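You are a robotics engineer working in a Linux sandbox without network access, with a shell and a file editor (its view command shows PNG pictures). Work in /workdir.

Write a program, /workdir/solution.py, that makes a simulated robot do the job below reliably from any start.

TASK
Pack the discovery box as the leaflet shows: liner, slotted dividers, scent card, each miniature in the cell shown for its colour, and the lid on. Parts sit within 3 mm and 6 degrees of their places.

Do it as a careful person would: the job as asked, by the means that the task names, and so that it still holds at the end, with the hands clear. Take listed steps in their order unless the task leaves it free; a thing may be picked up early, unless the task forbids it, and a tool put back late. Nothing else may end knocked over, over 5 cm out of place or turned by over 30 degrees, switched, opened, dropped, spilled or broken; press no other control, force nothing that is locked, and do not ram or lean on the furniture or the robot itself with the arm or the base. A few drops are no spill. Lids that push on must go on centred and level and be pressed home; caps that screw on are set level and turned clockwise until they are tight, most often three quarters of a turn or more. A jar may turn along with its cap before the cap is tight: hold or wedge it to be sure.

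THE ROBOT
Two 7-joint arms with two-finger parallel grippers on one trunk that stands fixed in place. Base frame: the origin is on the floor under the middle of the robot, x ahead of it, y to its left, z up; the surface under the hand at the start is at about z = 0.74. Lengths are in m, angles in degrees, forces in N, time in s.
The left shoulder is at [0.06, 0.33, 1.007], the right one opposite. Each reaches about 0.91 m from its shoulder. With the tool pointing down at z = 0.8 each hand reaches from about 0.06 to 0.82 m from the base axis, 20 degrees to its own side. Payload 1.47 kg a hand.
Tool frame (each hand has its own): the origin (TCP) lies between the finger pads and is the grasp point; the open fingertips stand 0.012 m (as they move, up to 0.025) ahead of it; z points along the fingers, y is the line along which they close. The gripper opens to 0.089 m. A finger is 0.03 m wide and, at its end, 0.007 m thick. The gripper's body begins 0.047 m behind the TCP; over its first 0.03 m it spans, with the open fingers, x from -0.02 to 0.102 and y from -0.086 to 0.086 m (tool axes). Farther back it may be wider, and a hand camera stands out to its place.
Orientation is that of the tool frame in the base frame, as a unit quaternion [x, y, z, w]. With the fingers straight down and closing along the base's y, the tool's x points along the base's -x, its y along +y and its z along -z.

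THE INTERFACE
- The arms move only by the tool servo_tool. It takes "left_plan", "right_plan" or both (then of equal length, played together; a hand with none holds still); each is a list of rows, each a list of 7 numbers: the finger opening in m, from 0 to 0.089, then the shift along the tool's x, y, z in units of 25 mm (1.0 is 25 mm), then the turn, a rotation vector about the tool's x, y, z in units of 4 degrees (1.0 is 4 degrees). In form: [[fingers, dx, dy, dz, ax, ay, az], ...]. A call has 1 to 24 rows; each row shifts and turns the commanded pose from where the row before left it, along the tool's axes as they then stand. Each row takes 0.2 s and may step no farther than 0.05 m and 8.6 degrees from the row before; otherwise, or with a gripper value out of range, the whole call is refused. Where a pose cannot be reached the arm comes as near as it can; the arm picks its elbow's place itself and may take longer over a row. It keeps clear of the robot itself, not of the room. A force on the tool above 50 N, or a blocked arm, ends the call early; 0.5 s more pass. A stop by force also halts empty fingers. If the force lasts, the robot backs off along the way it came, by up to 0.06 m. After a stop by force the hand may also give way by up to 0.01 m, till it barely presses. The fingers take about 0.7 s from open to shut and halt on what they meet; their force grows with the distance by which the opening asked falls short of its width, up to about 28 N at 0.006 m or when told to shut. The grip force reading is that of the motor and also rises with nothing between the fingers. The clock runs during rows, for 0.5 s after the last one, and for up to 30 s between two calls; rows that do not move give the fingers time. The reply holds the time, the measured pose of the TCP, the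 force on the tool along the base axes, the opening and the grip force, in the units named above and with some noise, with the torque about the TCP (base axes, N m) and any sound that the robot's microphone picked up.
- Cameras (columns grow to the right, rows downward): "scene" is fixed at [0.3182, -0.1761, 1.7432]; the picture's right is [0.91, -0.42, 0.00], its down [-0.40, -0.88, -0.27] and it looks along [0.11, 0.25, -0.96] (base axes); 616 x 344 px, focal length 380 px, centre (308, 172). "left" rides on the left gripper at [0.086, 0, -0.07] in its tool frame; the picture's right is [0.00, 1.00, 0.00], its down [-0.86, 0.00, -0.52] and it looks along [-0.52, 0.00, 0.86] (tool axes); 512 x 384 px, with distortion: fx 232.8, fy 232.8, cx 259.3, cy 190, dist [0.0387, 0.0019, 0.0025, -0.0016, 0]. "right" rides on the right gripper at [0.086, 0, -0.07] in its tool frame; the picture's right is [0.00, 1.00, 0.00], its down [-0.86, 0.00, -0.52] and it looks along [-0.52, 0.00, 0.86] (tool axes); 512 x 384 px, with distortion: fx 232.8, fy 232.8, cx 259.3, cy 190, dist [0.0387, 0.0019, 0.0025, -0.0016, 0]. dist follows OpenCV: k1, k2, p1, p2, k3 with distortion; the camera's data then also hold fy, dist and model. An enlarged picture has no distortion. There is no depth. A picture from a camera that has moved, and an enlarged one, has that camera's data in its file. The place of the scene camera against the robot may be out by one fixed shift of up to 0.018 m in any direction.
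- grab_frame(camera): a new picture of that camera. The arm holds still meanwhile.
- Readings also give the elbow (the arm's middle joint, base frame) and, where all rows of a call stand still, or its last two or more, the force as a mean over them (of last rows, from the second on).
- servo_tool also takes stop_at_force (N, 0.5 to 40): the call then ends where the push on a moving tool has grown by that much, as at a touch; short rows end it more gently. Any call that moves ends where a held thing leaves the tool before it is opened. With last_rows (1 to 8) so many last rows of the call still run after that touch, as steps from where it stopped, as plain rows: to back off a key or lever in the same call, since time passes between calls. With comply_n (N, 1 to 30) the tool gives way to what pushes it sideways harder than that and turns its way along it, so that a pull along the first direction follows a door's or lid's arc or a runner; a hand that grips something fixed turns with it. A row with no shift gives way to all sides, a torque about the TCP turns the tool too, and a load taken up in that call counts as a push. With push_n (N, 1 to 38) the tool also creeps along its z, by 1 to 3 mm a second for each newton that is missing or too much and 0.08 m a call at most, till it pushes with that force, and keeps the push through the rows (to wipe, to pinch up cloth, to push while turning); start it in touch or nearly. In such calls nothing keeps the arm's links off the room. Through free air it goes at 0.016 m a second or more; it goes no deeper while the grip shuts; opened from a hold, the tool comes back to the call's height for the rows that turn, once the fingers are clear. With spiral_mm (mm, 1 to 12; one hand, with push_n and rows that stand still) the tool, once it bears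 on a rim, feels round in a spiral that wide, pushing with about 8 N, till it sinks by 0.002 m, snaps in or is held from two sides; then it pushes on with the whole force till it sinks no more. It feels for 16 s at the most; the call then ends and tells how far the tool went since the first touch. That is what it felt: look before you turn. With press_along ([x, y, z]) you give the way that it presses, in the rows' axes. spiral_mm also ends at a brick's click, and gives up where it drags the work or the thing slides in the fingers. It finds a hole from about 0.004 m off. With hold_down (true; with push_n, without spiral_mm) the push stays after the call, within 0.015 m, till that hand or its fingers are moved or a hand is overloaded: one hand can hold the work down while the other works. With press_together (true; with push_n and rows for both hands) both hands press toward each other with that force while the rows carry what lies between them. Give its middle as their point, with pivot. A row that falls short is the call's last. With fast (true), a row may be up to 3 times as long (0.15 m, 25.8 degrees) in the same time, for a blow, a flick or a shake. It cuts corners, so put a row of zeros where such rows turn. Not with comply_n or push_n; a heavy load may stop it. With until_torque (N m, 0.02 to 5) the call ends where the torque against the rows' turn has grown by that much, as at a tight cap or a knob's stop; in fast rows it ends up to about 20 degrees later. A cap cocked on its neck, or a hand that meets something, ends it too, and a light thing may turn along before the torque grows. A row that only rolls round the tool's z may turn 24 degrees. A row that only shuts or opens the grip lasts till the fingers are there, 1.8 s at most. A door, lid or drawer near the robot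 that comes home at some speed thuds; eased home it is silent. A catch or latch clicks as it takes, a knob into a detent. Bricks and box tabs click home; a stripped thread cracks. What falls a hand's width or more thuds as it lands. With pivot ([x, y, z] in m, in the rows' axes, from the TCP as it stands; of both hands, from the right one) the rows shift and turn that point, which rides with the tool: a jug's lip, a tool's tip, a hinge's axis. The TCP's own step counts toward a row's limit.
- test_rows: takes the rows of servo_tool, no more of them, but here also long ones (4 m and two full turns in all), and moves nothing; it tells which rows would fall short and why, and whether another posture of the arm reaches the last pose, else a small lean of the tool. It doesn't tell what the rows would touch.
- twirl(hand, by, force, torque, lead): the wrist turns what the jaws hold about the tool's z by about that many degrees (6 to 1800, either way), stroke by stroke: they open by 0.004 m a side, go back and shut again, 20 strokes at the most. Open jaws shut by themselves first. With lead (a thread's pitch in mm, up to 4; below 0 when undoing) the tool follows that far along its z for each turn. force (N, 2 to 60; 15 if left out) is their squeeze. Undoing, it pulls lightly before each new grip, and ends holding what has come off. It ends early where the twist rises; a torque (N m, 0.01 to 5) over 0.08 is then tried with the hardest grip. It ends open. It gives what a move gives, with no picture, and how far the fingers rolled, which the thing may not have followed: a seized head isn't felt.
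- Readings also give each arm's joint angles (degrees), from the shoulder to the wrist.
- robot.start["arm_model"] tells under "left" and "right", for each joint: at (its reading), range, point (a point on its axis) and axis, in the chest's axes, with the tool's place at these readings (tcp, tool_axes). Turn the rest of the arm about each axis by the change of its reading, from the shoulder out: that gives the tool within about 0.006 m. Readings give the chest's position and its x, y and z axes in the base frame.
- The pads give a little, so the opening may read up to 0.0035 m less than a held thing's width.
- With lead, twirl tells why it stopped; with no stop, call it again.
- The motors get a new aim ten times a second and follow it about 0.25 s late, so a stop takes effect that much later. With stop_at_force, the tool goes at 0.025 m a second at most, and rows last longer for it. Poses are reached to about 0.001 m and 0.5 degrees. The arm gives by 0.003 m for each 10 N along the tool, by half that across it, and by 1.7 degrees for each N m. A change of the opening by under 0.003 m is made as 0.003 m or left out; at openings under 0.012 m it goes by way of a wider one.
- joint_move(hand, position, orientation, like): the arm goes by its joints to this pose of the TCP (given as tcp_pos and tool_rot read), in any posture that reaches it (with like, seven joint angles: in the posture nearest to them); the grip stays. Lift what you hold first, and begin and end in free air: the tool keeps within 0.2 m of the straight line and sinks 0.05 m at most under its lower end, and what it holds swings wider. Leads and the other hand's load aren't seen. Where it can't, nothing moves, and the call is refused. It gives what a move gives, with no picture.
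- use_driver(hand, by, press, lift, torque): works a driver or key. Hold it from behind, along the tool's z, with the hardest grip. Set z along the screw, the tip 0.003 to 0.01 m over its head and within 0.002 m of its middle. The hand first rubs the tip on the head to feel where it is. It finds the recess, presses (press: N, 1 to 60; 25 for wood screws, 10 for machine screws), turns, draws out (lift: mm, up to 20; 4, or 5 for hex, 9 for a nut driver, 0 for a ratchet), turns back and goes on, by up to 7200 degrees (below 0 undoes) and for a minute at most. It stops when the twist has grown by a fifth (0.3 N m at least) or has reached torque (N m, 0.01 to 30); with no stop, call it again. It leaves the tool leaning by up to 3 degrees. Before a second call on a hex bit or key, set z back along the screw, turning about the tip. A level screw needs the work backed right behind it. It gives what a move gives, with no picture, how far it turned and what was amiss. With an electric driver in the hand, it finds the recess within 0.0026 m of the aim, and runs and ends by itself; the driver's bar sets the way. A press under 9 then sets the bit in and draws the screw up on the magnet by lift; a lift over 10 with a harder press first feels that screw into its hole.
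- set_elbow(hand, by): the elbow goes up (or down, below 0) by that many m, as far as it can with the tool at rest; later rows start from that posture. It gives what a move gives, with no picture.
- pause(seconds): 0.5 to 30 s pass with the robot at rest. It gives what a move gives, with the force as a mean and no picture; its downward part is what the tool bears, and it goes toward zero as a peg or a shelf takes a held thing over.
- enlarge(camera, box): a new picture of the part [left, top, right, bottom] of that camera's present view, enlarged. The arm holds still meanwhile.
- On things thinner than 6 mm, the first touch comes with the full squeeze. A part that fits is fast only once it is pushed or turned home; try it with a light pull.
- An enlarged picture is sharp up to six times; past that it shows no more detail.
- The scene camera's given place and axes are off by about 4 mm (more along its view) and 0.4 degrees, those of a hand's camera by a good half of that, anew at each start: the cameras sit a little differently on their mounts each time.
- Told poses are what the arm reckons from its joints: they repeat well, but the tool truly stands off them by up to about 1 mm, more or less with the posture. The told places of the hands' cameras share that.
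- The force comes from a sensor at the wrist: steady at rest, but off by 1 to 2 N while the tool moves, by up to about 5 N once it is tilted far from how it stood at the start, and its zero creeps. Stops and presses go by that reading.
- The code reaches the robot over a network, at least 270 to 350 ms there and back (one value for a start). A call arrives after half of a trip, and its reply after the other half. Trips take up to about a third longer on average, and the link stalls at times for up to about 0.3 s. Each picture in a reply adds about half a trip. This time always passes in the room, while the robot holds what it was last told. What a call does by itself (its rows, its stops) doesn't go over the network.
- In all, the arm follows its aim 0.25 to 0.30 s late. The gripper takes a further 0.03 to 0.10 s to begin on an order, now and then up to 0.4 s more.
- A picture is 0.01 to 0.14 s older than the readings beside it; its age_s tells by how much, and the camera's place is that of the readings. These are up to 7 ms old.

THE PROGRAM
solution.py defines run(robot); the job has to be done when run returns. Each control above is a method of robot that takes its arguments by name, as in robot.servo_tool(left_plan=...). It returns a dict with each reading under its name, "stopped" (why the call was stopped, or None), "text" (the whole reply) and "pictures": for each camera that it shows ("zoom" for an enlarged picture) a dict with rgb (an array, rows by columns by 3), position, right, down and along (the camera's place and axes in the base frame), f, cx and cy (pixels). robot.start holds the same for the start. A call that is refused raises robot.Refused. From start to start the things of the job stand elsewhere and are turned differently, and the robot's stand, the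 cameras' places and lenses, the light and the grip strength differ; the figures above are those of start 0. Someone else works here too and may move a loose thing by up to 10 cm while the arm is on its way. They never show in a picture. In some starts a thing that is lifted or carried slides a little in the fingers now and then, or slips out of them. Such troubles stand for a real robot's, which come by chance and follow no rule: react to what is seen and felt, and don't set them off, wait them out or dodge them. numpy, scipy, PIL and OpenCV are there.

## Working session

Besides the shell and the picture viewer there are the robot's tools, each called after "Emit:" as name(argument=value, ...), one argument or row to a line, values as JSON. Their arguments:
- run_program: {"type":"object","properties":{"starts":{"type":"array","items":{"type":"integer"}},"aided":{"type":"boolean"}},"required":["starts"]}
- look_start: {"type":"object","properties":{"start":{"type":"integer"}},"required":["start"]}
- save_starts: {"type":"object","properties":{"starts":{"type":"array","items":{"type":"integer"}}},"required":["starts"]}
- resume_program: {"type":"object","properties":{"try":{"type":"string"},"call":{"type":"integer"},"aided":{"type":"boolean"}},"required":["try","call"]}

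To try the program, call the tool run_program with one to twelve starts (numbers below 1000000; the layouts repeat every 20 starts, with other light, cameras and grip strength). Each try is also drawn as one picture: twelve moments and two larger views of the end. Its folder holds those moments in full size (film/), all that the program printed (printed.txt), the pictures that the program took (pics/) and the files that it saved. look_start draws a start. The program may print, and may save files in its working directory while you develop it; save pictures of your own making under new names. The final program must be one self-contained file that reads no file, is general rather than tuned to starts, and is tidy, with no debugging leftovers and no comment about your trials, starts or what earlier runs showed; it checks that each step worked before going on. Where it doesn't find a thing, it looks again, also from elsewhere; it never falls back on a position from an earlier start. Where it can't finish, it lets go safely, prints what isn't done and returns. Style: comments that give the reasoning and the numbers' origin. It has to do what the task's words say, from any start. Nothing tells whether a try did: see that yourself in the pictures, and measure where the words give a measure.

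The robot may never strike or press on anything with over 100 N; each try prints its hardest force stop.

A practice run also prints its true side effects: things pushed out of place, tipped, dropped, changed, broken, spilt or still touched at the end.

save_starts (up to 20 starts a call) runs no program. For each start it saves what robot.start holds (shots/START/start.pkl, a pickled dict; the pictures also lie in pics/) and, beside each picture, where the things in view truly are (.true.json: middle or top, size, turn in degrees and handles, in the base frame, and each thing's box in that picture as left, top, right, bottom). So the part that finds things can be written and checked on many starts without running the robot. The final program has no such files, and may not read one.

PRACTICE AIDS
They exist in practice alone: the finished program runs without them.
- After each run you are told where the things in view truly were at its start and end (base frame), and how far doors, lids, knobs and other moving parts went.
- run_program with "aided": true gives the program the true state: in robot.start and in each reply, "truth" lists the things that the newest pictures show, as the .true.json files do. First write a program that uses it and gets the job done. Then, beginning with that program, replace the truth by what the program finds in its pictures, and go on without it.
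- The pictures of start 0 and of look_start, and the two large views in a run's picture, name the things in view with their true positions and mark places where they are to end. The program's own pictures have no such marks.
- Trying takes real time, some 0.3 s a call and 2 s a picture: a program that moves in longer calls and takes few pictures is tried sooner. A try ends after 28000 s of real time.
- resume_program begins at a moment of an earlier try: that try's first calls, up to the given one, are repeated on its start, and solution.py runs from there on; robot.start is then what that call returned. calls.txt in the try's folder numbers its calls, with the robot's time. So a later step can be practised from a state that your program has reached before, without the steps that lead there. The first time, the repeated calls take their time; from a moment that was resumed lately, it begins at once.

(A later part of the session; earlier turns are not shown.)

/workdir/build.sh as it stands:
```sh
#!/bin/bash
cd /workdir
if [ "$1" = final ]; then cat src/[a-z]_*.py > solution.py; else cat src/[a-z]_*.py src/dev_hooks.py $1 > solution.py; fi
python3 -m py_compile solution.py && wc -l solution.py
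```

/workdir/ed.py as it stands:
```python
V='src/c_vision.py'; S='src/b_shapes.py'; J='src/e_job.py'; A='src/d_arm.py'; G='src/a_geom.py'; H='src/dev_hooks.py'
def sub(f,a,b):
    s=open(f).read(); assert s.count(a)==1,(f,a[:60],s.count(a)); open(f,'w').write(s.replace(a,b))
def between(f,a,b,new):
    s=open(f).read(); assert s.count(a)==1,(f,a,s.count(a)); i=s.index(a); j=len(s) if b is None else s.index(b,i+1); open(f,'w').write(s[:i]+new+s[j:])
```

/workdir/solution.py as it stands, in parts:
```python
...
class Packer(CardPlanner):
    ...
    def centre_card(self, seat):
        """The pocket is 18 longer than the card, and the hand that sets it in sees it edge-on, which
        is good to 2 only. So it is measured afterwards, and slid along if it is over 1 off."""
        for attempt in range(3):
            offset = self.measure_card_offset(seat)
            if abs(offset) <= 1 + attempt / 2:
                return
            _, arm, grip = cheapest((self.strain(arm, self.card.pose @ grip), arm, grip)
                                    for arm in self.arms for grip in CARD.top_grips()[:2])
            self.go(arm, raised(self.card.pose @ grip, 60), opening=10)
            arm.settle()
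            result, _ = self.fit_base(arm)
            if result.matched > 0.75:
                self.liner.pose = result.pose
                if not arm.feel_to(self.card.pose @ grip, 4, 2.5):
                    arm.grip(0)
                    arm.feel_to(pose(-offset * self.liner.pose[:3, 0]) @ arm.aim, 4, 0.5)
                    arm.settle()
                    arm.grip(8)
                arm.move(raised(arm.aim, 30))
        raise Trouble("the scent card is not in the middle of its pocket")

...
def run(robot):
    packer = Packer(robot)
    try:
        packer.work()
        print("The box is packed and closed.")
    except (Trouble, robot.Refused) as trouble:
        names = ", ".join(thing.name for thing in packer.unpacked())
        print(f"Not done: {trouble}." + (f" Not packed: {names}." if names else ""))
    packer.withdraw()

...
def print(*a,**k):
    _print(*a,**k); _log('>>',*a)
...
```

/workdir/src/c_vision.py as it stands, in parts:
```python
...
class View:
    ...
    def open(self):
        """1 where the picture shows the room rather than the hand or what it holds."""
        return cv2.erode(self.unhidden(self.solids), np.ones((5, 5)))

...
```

```bash
cd /workdir && cat src/a_geom.py; sed -n 300,520p src/b_shapes.py
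```

```text
"""Pack the discovery box: liner, dividers, scent card, nine miniatures and lid.

The hands' cameras chart the table, read the cells' colours off the leaflet and are calibrated on
one of the parts. Then each part in turn is measured from close by, picked up, measured again in
the fingers together with its seat, and felt down into that seat. A part that has been moved or
has fallen is sought anew, and taken up in whatever attitude it is found.
"""
import contextlib
import itertools
from functools import cache, cached_property

import cv2
import numpy as np
from scipy import ndimage, optimize, spatial
from scipy.spatial.transform import Rotation

# All lengths are mm and all angles degrees; metres appear only at the robot's interface.
TABLE = 740.0
WORKPLACE = (150, -650), (1000, 550)  # corners of all that either hand can reach or see well
X, Y, Z = np.eye(3)


class Trouble(Exception):
    """A step did not work; whoever catches it looks again and retries."""


class Short(Trouble):
    """A hand did not get where it was sent."""


class Lost(Trouble):
    """Trying again will not help."""


# ---------------------------------------------------------------- poses (4 x 4 matrices)

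def pose(position=(0, 0, 0), turn=(0, 0, 0)):
    """A pose from a position and a rotation vector."""
    T = np.eye(4)
    T[:3, :3] = Rotation.from_rotvec(np.radians(turn)).as_matrix()
    T[:3, 3] = position
    return T


def upright(x=0.0, y=0.0, z=0.0, yaw=0.0):
    return pose((x, y, z), (0, 0, yaw))


def tool_down(position, yaw, lean=0.0):
    """Fingers down and the camera on the side that `yaw` points away from. With `lean` the
    fingers swing toward the camera's side, which brings the camera over them."""
    return upright(*position, yaw) @ pose(turn=(0, 180 + lean, 0))


def finger_tip(gap):
    """How far the fingertips stand ahead of the TCP; the fingers swing on links."""
    return np.interp(gap, (0, 20, 50, 89), (24.4, 25.1, 22.5, 12))


def raised(T, height):
    return upright(z=height) @ T


def inverse(T):
    return np.linalg.inv(T)


def apply(T, points):
    return np.asarray(points, float) @ T[:3, :3].T + T[:3, 3]


def turn_of(T):
    return np.degrees(Rotation.from_matrix(T[:3, :3]).as_rotvec())


def difference(A, B):
    """How far apart two poses are, as (mm, degrees)."""
    D = inverse(A) @ B
    return np.linalg.norm(D[:3, 3]), np.linalg.norm(turn_of(D))


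def is_near(A, B, distance, angle):
    return np.linalg.norm(A[:3, 3] - B[:3, 3]) < distance and difference(A, B)[1] < angle


def yaw_of(T):
    """Heading of a thing or a tool, read from its y axis, which a lean leaves level."""
    return np.degrees(np.arctan2(-T[0, 1], T[1, 1]))


def tilt_of(T):
    return np.degrees(np.arccos(np.clip(T[2, 2], -1, 1)))


def wrap(angle):
    return (angle + 180) % 360 - 180


def unit(v):
    return v / np.maximum(np.linalg.norm(v, axis=-1, keepdims=True), 1e-9)


def block(x, y, z):
    """A solid block from its three (low, high) ranges."""
    return np.sort(np.array([x, y, z], float), axis=1).T


def corners_of(solid, margin=0.0):
    return np.array(list(itertools.product(*zip(solid[0] - margin, solid[1] + margin))))


def hidden(points, eye, solids):
    """Which points have one of the (pose, block) solids between them and the eye."""
    out = np.zeros(len(points), bool)
    for T, (low, high) in solids:
        into = inverse(T)
        p = apply(into, points)
        ray = apply(into, eye) - p
        ray[np.abs(ray) < 1e-9] = 1e-9
        a, b = (low - p) / ray, (high - p) / ray
        enter, leave = np.minimum(a, b).max(1), np.maximum(a, b).min(1)
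        out |= (leave > np.maximum(enter, 0.002)) & (enter < 1)
    return out


    def outline(self, eye):
        return [e for plate, T in self.plates for e in placed(T, plate.outline, eye)]


class Miniature(Shape):
    """A clear glass block with a coloured core, a label on each side and a round cap."""
    half, middle, height, width, cap_top = 14.5, 18.0, 56.0, 15.2, 7.1
    extent = block((-14.5, 14.5), (-14.5, 14.5), (0, 56))
    solids = [block((-9, 9), (-9, 9), (3, 30)), block((-4.9, 4.9), (-4.9, 4.9), (33, 55.5))]
    bulk = [block((-14.5, 14.5), (-14.5, 14.5), (0, 36)), block((-7.6, 7.6), (-7.6, 7.6), (36, 56))]
    # (0 for its colour or 1 for white, normal, corners) of the cap, the core's ends and sides,
    # and the labels
    faces = [(0, None, np.array([(7.5 * np.cos(a), 7.5 * np.sin(a), z)
                                 for a in np.arange(8) * np.pi / 4 for z in (38, 56)]))]
    faces += [(0, s * Z, corners_of(block((-11, 11), (-11, 11), (z, z)))) for s, z in ((1, 34), (-1, 4))]
    faces += [(layer, apply(upright(yaw=yaw), Y), apply(upright(yaw=yaw), corners_of(side)))
              for yaw in range(0, 360, 90)
              for layer, side in ((0, block((-11, 11), (12, 12), (4, 33))),
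                                  (1, block((-10, 10), (14.7, 14.7), (12.5, 23.5))))]
    lying = pose((-middle, 0, half), (0, 90, 0))  # from the spot under its middle, cap toward +x
    turns, guesses, symmetry = (0,), range(0, 90, 15), 4
    spread = (1.5, 1.5, 1, 2, 2, 5)
    leans, seating_lean = (0, 10, 20, 33, 48), 20  # with more, the fingers do not clear the cells

    def __init__(self, colour):
        self.colour = colour
        self.colours = [colour, "gold"] if colour in ("yellow", "orange") else [colour]
        self.pattern = [(0.5, colour, 54, round_ring(0, 6)), (0.5, colour, 32, round_ring(0, 11)),
                        (-2, colour, 32, round_ring(26, 36))]

    def outline(self, eye):
        def side(k, eye):
            edges = []
            if 36 - eye[2] < eye[1] < 25:  # the rounded top edges of the core and the glass
                edges += edge((-7, 9, 31.3), (7, 9, 31.3), -Y - Z, "any", 0, radius=3, step=1)
            if abs(eye[1]) < 25 and eye[2] > 36:
                edges += edge((-9, 13, 34.3), (9, 13, 34.3), -Y - Z, "any", 0, radius=1.5, step=2)
            facing = unit(eye - (0, self.half, self.middle))[1]
            if facing > 0.15:  # the label, which fades when it is seen at a flat angle
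                step = max(0.65 / facing, 1)
                for s in (-1, 1):
                    z = self.middle + 5.5 * s
                    edges += edge((-9, 14.7, z), (9, 14.7, z), -s * Z, "light", step=step)
                    edges += edge((10 * s, 14.7, 13), (10 * s, 14.7, 23), -s * X, "light", step=0.7 * step)
            return edges
        edges = four_sides(eye, side)
        for angle in np.radians(np.arange(0, 360, 6)):
            out = np.array([np.cos(angle), np.sin(angle), 0])
            if (out @ eye < 0.3 * np.hypot(*eye[:2])) == (eye[2] > self.height) or np.hypot(*eye[:2]) < 25:
                point, along = self.cap_top * out + self.height * Z, np.cross(Z, out)
                edges += edge(point - 0.1 * along, point + 0.1 * along, Z - out, "any", 0)
        if np.hypot(*eye[:2]) > abs(eye[2] - self.height):  # from the side, the cap's flanks show
            for s in (-1, 1):
                edges += edge(41 * Z, 54 * Z, s * np.cross(Z, eye), "any", 0, self.width / 2, step=1)
        return edges

    def grips(self, lean):
        """By the cap, 14 deep. Leaning fingers move up and along, so that the lower corner of
        their 30 wide tips still clears the liner's top at 40."""
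        slope = np.sin(np.radians(lean))
        return [self.pinch((0, 0, 42 + 6 * slope ** 0.5), yaw, lean) @ pose((12 * slope, 0, 0))
                for yaw in range(0, 360, 15)]

    def fallen_grips(self):
        """Across the glass from all round, across the cap, or from end to end. When it lies, the
        lower corner of the fingertips stays 5 or more over what it lies on."""
        grips = []
        for yaw, lean in itertools.product(range(0, 360, 90), (0, 30, 55, 90, 125, -35, -65, -90, -145)):
            past_axis = np.sign(lean) * max(7.5 - 15 * abs(np.cos(np.radians(lean))), -3)
            grips.append(upright(yaw=yaw) @ self.pinch((-past_axis, 0, self.middle - 1), 0, lean))
        for yaw, lean in itertools.product(range(0, 360, 45), (-90, 90)):
            grips.append(self.pinch((0, 0, self.height - 3), yaw, lean) @ pose((0, 0, 6)))
            grips.append(self.pinch((0, 0, self.height / 2), yaw, lean) @ upright(0, 0, 5, 90))
        return grips

    def span(self, grip):
        if abs(grip[2, 1]) > 0.5:
            return self.height
        return self.width if apply(grip, (0, 0, finger_tip(20)))[2] > 36 else 2 * self.half


class Lid(Shape):
    """Too wide for the fingers, so it is held by its bow, which lies along x."""
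    half, height, ribbon, width, colours = Box.half, 40.0, 8.2, 20.0, ["gold", "maroon"]
    mouth, peek, wide, push = Liner.height + Box.floor - Box.height, (-50, 0, 0), True, 10.0
    extent = block((-58.5, 58.5), (-61.4, 61.4), (0, 59))
    solids = [block((-58, 58), (-61, 61), (0.5, 39.5)), block((-37, 37), (-10.5, 10.5), (40, 59))]

    @property
    def pattern(self):
        def ribbons(x, y):
            return square_ring(0, 57)(x, y) & (np.minimum(abs(x), abs(y)) < 7)

        def quarters(x, y):
            return square_ring(0, 57)(x, y) & (np.minimum(abs(x), abs(y)) > 11)
        return [(0.7, "gold", 40, ribbons), (0.3, "maroon", 40, quarters), (-0.7, "gold", 40, quarters)]

    def outline(self, eye):
        def side(k, eye):
            out, top, edges = self.half[1 - k % 2], self.height, []
            for s in (-1, 1):
                ends = (s * 11, out, top), (s * 56, out, top)
                edges += edge(*ends, -Y, "maroon") if eye[1] < out else edge(*ends, -Y, "any", 0)
                edges += edge((s * self.ribbon, 12, top), (s * self.ribbon, out - 2, top), s * X,
                              "maroon")
                if eye[1] > out + 10:
                    edges += edge((s * 11, out, 0), (s * 56, out, 0), Z, "any", 0, step=5)
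            return edges
        return four_sides(eye, side)

    def grips(self, lean):
        return [self.pinch((0, 0, self.height + 2.5), yaw) for yaw in (0, 180)]


class Leaflet(Shape):
    """A board of 420 x 300 that leans back by 30 degrees; the origin is under its lower edge."""
    extent = block((-210, 210), (0, 400), (0, 264))
    solids, bulk = [], [block((-210, 210), (0, 400), (0, 4))]  # only its foot
    board = pose((0, 0, 4), (-30, 0, 0))
    plan = board @ pose((101.6, 0, 45.2))  # the middle of the drawing "from above"
    pattern = [(0.6, "white", 4, strips(0, 205, [10], 10)), (0.2, "wood", 4, strips(0, 205, [-13], 9)),
               (0.2, "wood", 4, strips(218, 238, [5], 15)), (-0.3, "white", 4, strips(0, 205, [-13], 9)),
               (-0.3, "white", 4, strips(218, 238, [0], 10))]
    turns = range(-120, -59, 2)  # it faces the robot


class Slab(Shape):
    """The table's top or the mat, with its origin in the middle of its upper face."""

    def __init__(self, size):
        self.extent = block(*((-side / 2, side / 2) for side in size), (-50, 0))
        self.solids = [self.extent]


class Thing:
    """A part whose pose is kept relative to what carries it: the table (None), another part or
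    an arm."""

    def __init__(self, name, shape, T=None, carrier=None):
        self.name, self.shape, self.local, self.carrier = name, shape, T, carrier
        self.settled = True  # it stands on the table as far as is known
        self.taken_from = None

    @property
    def known(self):
        return self.local is not None and getattr(self.carrier, "known", True)

    @property
    def pose(self):
        return self.local if self.carrier is None else self.carrier.pose @ self.local

    @pose.setter
    def pose(self, T):
        self.local = T if self.carrier is None else inverse(self.carrier.pose) @ T

    def ride_on(self, carrier):
        T = self.pose
        self.carrier = carrier
        self.pose = T

    def solids(self):
        return [(self.pose, solid) for solid in self.shape.solids]

    def distance(self, points, blocks=None):
        """How near the nearest of the points comes to its bulk or other blocks; negative inside."""
        local = apply(inverse(self.pose), points)
        return min(np.maximum(low - local, local - high).max(-1).min()
                   for low, high in blocks or self.shape.bulk)

    @property
    def middle(self):
        return apply(self.pose, self.shape.extent.mean(0))

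    def corners(self, margin=0.0):
        return apply(self.pose, corners_of(self.shape.extent, margin))

    def inset(self, points):
        """How far inside its footprint the points are; negative outside."""
        flat = apply(inverse(self.pose), points)[..., :2]
        low, high = self.shape.extent[:, :2]
        return np.minimum(flat - low, high - flat).min(-1)
```

```bash
cd /workdir && sed -n 345,545p src/c_vision.py; ./build.sh final; python - <<'E'
import ast,re,collections
src=open('solution.py').read(); t=ast.parse(src)
names=collections.Counter(re.findall(r'[A-Za-z_]\w*',src))
for n in ast.walk(t):
    if isinstance(n,(ast.FunctionDef,ast.ClassDef)) and names[n.name]<2: print('unused',n.name)
    if isinstance(n,ast.Name) and isinstance(n.ctx,ast.Store) and names[n.id]<2: print('unused var',n.id,n.lineno)
    if isinstance(n,ast.Attribute) and isinstance(n.ctx,ast.Store) and names[n.attr]<2: print('unused attr',n.attr,n.lineno)
    if isinstance(n,ast.alias) and names[(n.asname or n.name)]<2: print('unused import',n.name)
E
```

```text
class Patch:
    """The colours that a view shows round a point, at 2 mm a pixel."""
    grid = np.dstack(np.meshgrid(*2 * [np.arange(-40, 41)]))

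    def __init__(self, view, point, colour):
        self.toward = unit(view.eye - point)
        right = unit(np.cross(self.toward, view.pose[:3, 1]))
        self.axes = np.column_stack([right, np.cross(self.toward, right)]) / 2
        points = point + self.grid @ (4 * self.axes.T)
        self.open = view.sample(view.open, points)
        self.layers = [self.open * view.sample(likeness(view.hsv, c, True), points)
                       for c in (colour, "white")]

    def scores(self, shape, R, shifts):
        """How well the shape, turned by R and with its middle so shifted, explains the patch."""
        masks = np.zeros((3, 49, 49), np.float32)  # its colour, white, and all of it
        toward = self.toward @ R
        faces = sorted(shape.faces, key=lambda face: face[2].mean(0) @ toward)
        for layer, normal, corners in faces:
            # Glass that is seen at a flat angle mirrors the table instead of showing the core.
            weight = 1 if normal is None else np.clip((normal @ toward - 0.3) / 0.4, 0, 1)
            pixels = 16 * (24 + (corners - shape.middle * Z) @ R.T @ self.axes)
            hull = cv2.convexHull(pixels.astype(np.int32))
            for k, mask in enumerate(masks):
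                if weight or k == 2:
                    cv2.fillConvexPoly(mask, hull, float(k == 2 or weight * (k == layer)), shift=4)
        halo = cv2.dilate(masks[2], np.ones((7, 7))) - masks[2]
        score = (cv2.filter2D(self.layers[0], -1, masks[0] - 0.5 * halo)
                 + cv2.filter2D(self.layers[1], -1, 1.5 * masks[1])
                 - cv2.filter2D(self.open, -1, 0.35 * (masks[0] + 1.5 * masks[1])))
        return ndimage.map_coordinates(score, (40 + shifts @ self.axes).T[::-1], order=1)


def fit_fallen(views, shape, point):
    """Fit a miniature in any attitude within 30 of a point. Its colours, tried in all attitudes
    about 15 degrees apart, give the likeliest poses; its edges decide between them."""
    patches = [Patch(view, point, shape.colour) for view in views]
    shifts = np.array(list(itertools.product(np.arange(-30, 31, 3.0), repeat=3)))
    shifts = shifts[shifts[:, 2] + point[2] > TABLE + shape.half - 3]
    found = []
    for tilt, roll in itertools.product((0, 20, 40, 60, 75, 90, 105, 125, 150, 180), (0, 30, 60)):
        for heading in np.linspace(0, 360, int(24 * np.sin(np.radians(tilt))) + 1, endpoint=False):
            T = upright(yaw=heading) @ pose(turn=(0, tilt, 0)) @ upright(yaw=roll)
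            score = sum(patch.scores(shape, T[:3, :3], shifts) for patch in patches)
            level = tilt == 0 or (tilt, roll) == (90, 0)
            found.append((-score.max() * (1.1 if level else 1),
                          pose(point + shifts[score.argmax()]) @ T @ upright(z=-shape.middle)))
    # From above, its colours hardly tell how a standing one is turned.
    standing = [found[0][1] @ upright(yaw=turn) for turn in shape.guesses]
    fits = [fit_turned(views, shape, standing, (2, 2, 2, 1.5, 1.5, 5), found[0][1] @ upright(z=45))]
    fits += [fit(views, shape, T, (1.5, 1.5, 1.5, 5, 5, 8), T @ upright(z=25), thorough=rank < 3)
             for rank, (_, T) in enumerate(sorted(found, key=lambda option: option[0])[:8])]
    best = max(fits[1:], key=lambda result: result.merit)
    best = fit(views, shape, best.pose, (1, 1, 1, 3, 3, 4), best.pose @ upright(z=25))
    return best if best.merit > fits[0].merit + 0.05 else fits[0]


class ColourSpace:
    """A solid grid that tells how well the views agree on a colour at each point: up to 0.4 for
    it and down to -0.6 against it. A view has no say where the `things` hide the point, and none
    in favour where the colour may be theirs or lie beyond what is `on_table`."""

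    def __init__(self, views, middle, radius, cell, things, on_table):
        self.views, self.cell, self.things, self.layers = views, cell, things, {}
        self.low = np.r_[middle[:2] - radius, TABLE - 2.5 * cell]
        axes = map(np.arange, self.low, (*middle[:2] + radius, TABLE + 110), 3 * [cell])
        self.points = np.stack(np.meshgrid(*axes, indexing="ij"), -1)
        self.solids = [solid for thing in things for solid in thing.solids()]
        flat = self.points.reshape(-1, 3)
        self.clear = [~hidden(flat, view.eye, self.solids) for view in views]
        self.plain = [on_table(view.eye + (flat - view.eye) * (TABLE - view.eye[2])
                               / (flat[:, 2:] - view.eye[2])) for view in views]
        self.free = flat[:, 2] > TABLE - cell
        for T, (low, high) in self.solids:
            local = apply(inverse(T), flat)
            self.free &= np.maximum(low - local, local - high).max(1) > -1.5

    def layer(self, colour):
        if colour not in self.layers:
            alike = [(thing.pose, solid + [[-1], [1]]) for thing in self.things
                     if colour in thing.shape.colours for solid in thing.shape.bulk]
            rows, total = self.points.reshape(len(self.points), -1, 3), 0
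            for view, clear, plain in zip(self.views, self.clear, self.plain):
                shown, telling, like = (view.sample(image, rows).ravel() for image in (
                    view.open, view.unhidden(alike), likeness(view.hsv, colour, colour != "white")))
                total += clear * shown * np.minimum(like - 0.6, 0.4 * plain * telling)
            self.layers[colour] = np.where(self.free, total / len(self.views), -0.6)
        return self.layers[colour]

    def agreement(self, colour, points):
        """The mean over the last axis of an array of points."""
        cells = np.moveaxis(((points - self.low) / self.cell + 0.5).astype(int), -1, 0)
        return self.layer(colour)[np.ravel_multi_index(cells, self.points.shape[:3], "clip")].mean(-1)

    def search(self, shape, apart):
        """The likeliest poses of a shape that lie `apart`, the best first. Random attitudes are
        hung on points of its first colour; the best then climb by ever smaller random steps."""
        def rate(R, places):
            score = sum(weight * self.agreement(colour, (marks - middle) @ R.swapaxes(1, 2) + places[:, None])
                        for weight, colour, marks in shape.marks)
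            return np.where(R[:, 2, 2] < shape.least_upright, -1, score)
        chance, middle = np.random.default_rng(0), shape.extent.mean(0)
        _, colour, marks = shape.marks[0]
        odds = np.maximum(self.layer(colour), 1e-3) ** 2
        R = Rotation.from_quat(chance.normal(size=(60000, 4))).as_matrix()
        places = (chance.choice(self.points.reshape(-1, 3), len(R), p=odds / odds.sum())
                  - np.einsum("nij,nj->ni", R, chance.choice(marks, len(R)) - middle))
        best = np.argsort(-rate(R, places))[:200]
        for step in np.geomspace(10, 1, 25):
            steps = chance.normal(0, step, (200 * 40, 6)) * (chance.random((200 * 40, 6)) < 0.5)
            steps[::40] = 0
            R = np.repeat(R[best], 40, 0) @ Rotation.from_rotvec(np.radians(steps[:, 3:])).as_matrix()
            places = np.repeat(places[best], 40, 0) + steps[:, :3]
            scores = rate(R, places)
            best = scores.reshape(200, 40).argmax(1) + 40 * np.arange(200)
        chosen = []
        for k in best[np.argsort(-scores[best])]:
            if all(np.linalg.norm(places[k] - places[j]) > apart for j in chosen):
                chosen.append(k)
        return [pose(places[k], turn_of(R[k])) @ pose(-middle) for k in chosen]


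def fit_loose(space, shape, seeds):
    """Fit a shape in any attitude, from where its colours put it and from the seeds: places where
    it may well stand although little of its colour would show. Other things have such edges too,
    so the colour counts toward the merit."""
    views, middle, (_, colour, marks) = space.views, pose(shape.extent.mean(0)), shape.marks[0]
    starts = [*seeds, *space.search(shape, 5)[:8]]
    twins = [thing for thing in space.things if thing.shape is shape]
    for view in views:
        view.solids = view.solids + space.solids

    def attempt(T, spread, thorough):
        result = fit(views, shape, T, spread, T @ middle, thorough)
        points = apply(result.pose, marks)
        expected = any(is_near(result.pose, seed, 10, 10) for seed in seeds)
        result.merit += 0.6 * max(space.agreement(colour, points), 0.2 if expected else -1)
        if any(np.median([twin.distance(point) for point in points]) < 3 for twin in twins):
            result.merit = 0
        return result
    best = max((attempt(T @ upright(yaw=turn), (3.5, 2, 2, 5, 2, 2), False)
                for T in starts for turn in shape.guesses), key=lambda result: result.merit)
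    return max(best, attempt(best.pose, (1.5, 1, 1, 3, 1, 1), True), key=lambda result: result.merit)


def slots_show(views, shape, T):
    """How clearly the slots show in a divider at T: above zero if they are where they belong,
    below if they are in its other half."""
    total = 0
    for view, half in itertools.product(views, (-1, 1)):
        heights = shape.height / 2 + half * shape.slotted * np.arange(3, 15.0)
        lines = apply(T, [[(x + dx, 0, z) for dx in np.arange(-4, 4.1, 1)]
                          for x in (-Liner.pitch / 2, Liner.pitch / 2) for z in heights])
        rgb = view.sample(view.image, lines)
        sides = (rgb[:, :1] + rgb[:, -1:]) / 2
        contrast = (np.linalg.norm(rgb[:, 3:6] - sides, axis=2).max(1)
                    - np.linalg.norm(rgb[:, 0] - sides[:, 0], axis=1))
        shown = view.inside(view.project(lines[:, 4]), 8) & ~hidden(lines[:, 4], view.eye, view.solids)
        facing = abs(unit(view.eye - T[:3, 3]) @ T[:3, 1])
        total += half * facing * np.mean(shown * np.clip(contrast / 10 - 1, -0.5, 1))
    return total


def card_offset(view, seat):
    """How far along its pocket a view square on to the card shows it from its seat; None if that
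    is unclear. Only its ends make two upright edges that lie a card's length apart."""
    x, z = np.meshgrid(np.arange(-54, 54.1, 0.25), np.arange(42, 54))
    sheet = view.sample(view.image, apply(seat, np.dstack([x, 0 * x, z])))
    contrast = np.linalg.norm(sheet[:, 4:] - sheet[:, :-4], axis=2)
    edges, length = np.mean(contrast / (contrast + 20), 0), round(4 * CARD.length)
    # A card that leans looks up to 1 longer or shorter.
    pairs = [(edges[k] * edges[k + n], (x[0, k + 2] + x[0, k + n + 2]) / 2)
             for n in range(length - 4, length + 5) for k in range(len(edges) - n)]
    score, offset = max(pairs)
    return offset if all(2 * other < score for other, place in pairs if abs(place - offset) > 1.5) else None


def heading_shows(views, T):
    """The same for the card, which has a heading 5 to 11 under its top on both faces. Seen square
    on, that line is 25 to 30 % darker than the paper beside it, the small print at most 15 %."""
    total = 0
    for view, half in itertools.product(views, (-1, 1)):
        heights = CARD.height / 2 + half * np.arange(16, 28)
        lines = apply(T, [[(x, 0, z) for x in range(-24, 25, 2)] for z in heights])
        green = view.sample(view.image, lines)[..., 1].mean(1)
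        darkest = 2 + green[2:8].argmin()
        ink = 1 - green[darkest] / max(min(green[:darkest].max(), green[darkest:].max()), 1)
        shown = view.inside(view.project(lines[4]), 2) & ~hidden(lines[4], view.eye, view.solids)
        facing = abs(unit(view.eye - T[:3, 3]) @ T[:3, 1])
        total += half * facing * shown.mean() * (min(ink, 0.3) - 0.2 * facing)
    return total


2652 solution.py
unused run
```

```bash
cd /workdir && python - <<'E'
from ed import *
sub(J,'''    except (Trouble, robot.Refused) as trouble:
        names''','''    except Exception as trouble:  # whatever has gone wrong, the hands must let go and leave
        names''')
sub(J,'''        """The pocket is 18 longer than the card, and the hand that sets it in sees it edge-on, which
        is good to 2 only. So it is measured afterwards, and slid along if it is over 1 off."""''',
'''        """The pocket is 18 longer than the card, and the hand that sets it in sees it edge-on, which
        is good to 2 only. So it is measured afterwards, and slid along if it is over 1 off; a slide
        is good to 0.7, and up to 2 is still safely within the 3 that are allowed."""''')
E
./build.sh final; awk 'length>110' solution.py; grep -c "_log\|pickle" solution.py; tail -14 solution.py; cp -r src old/src_088; cp solution.py old/solution_088.py
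```

```text
2653 solution.py
0
                    arm.feel_to(raised(arm.aim, TABLE - arm.aim[2, 3]), 4, 4)
                    self.release(arm, None)
                self.park(arm)


def run(robot):
    packer = Packer(robot)
    try:
        packer.work()
        print("The box is packed and closed.")
    except Exception as trouble:  # whatever has gone wrong, the hands must let go and leave
        names = ", ".join(thing.name for thing in packer.unpacked())
        print(f"Not done: {trouble}." + (f" Not packed: {names}." if names else ""))
    packer.withdraw()
```

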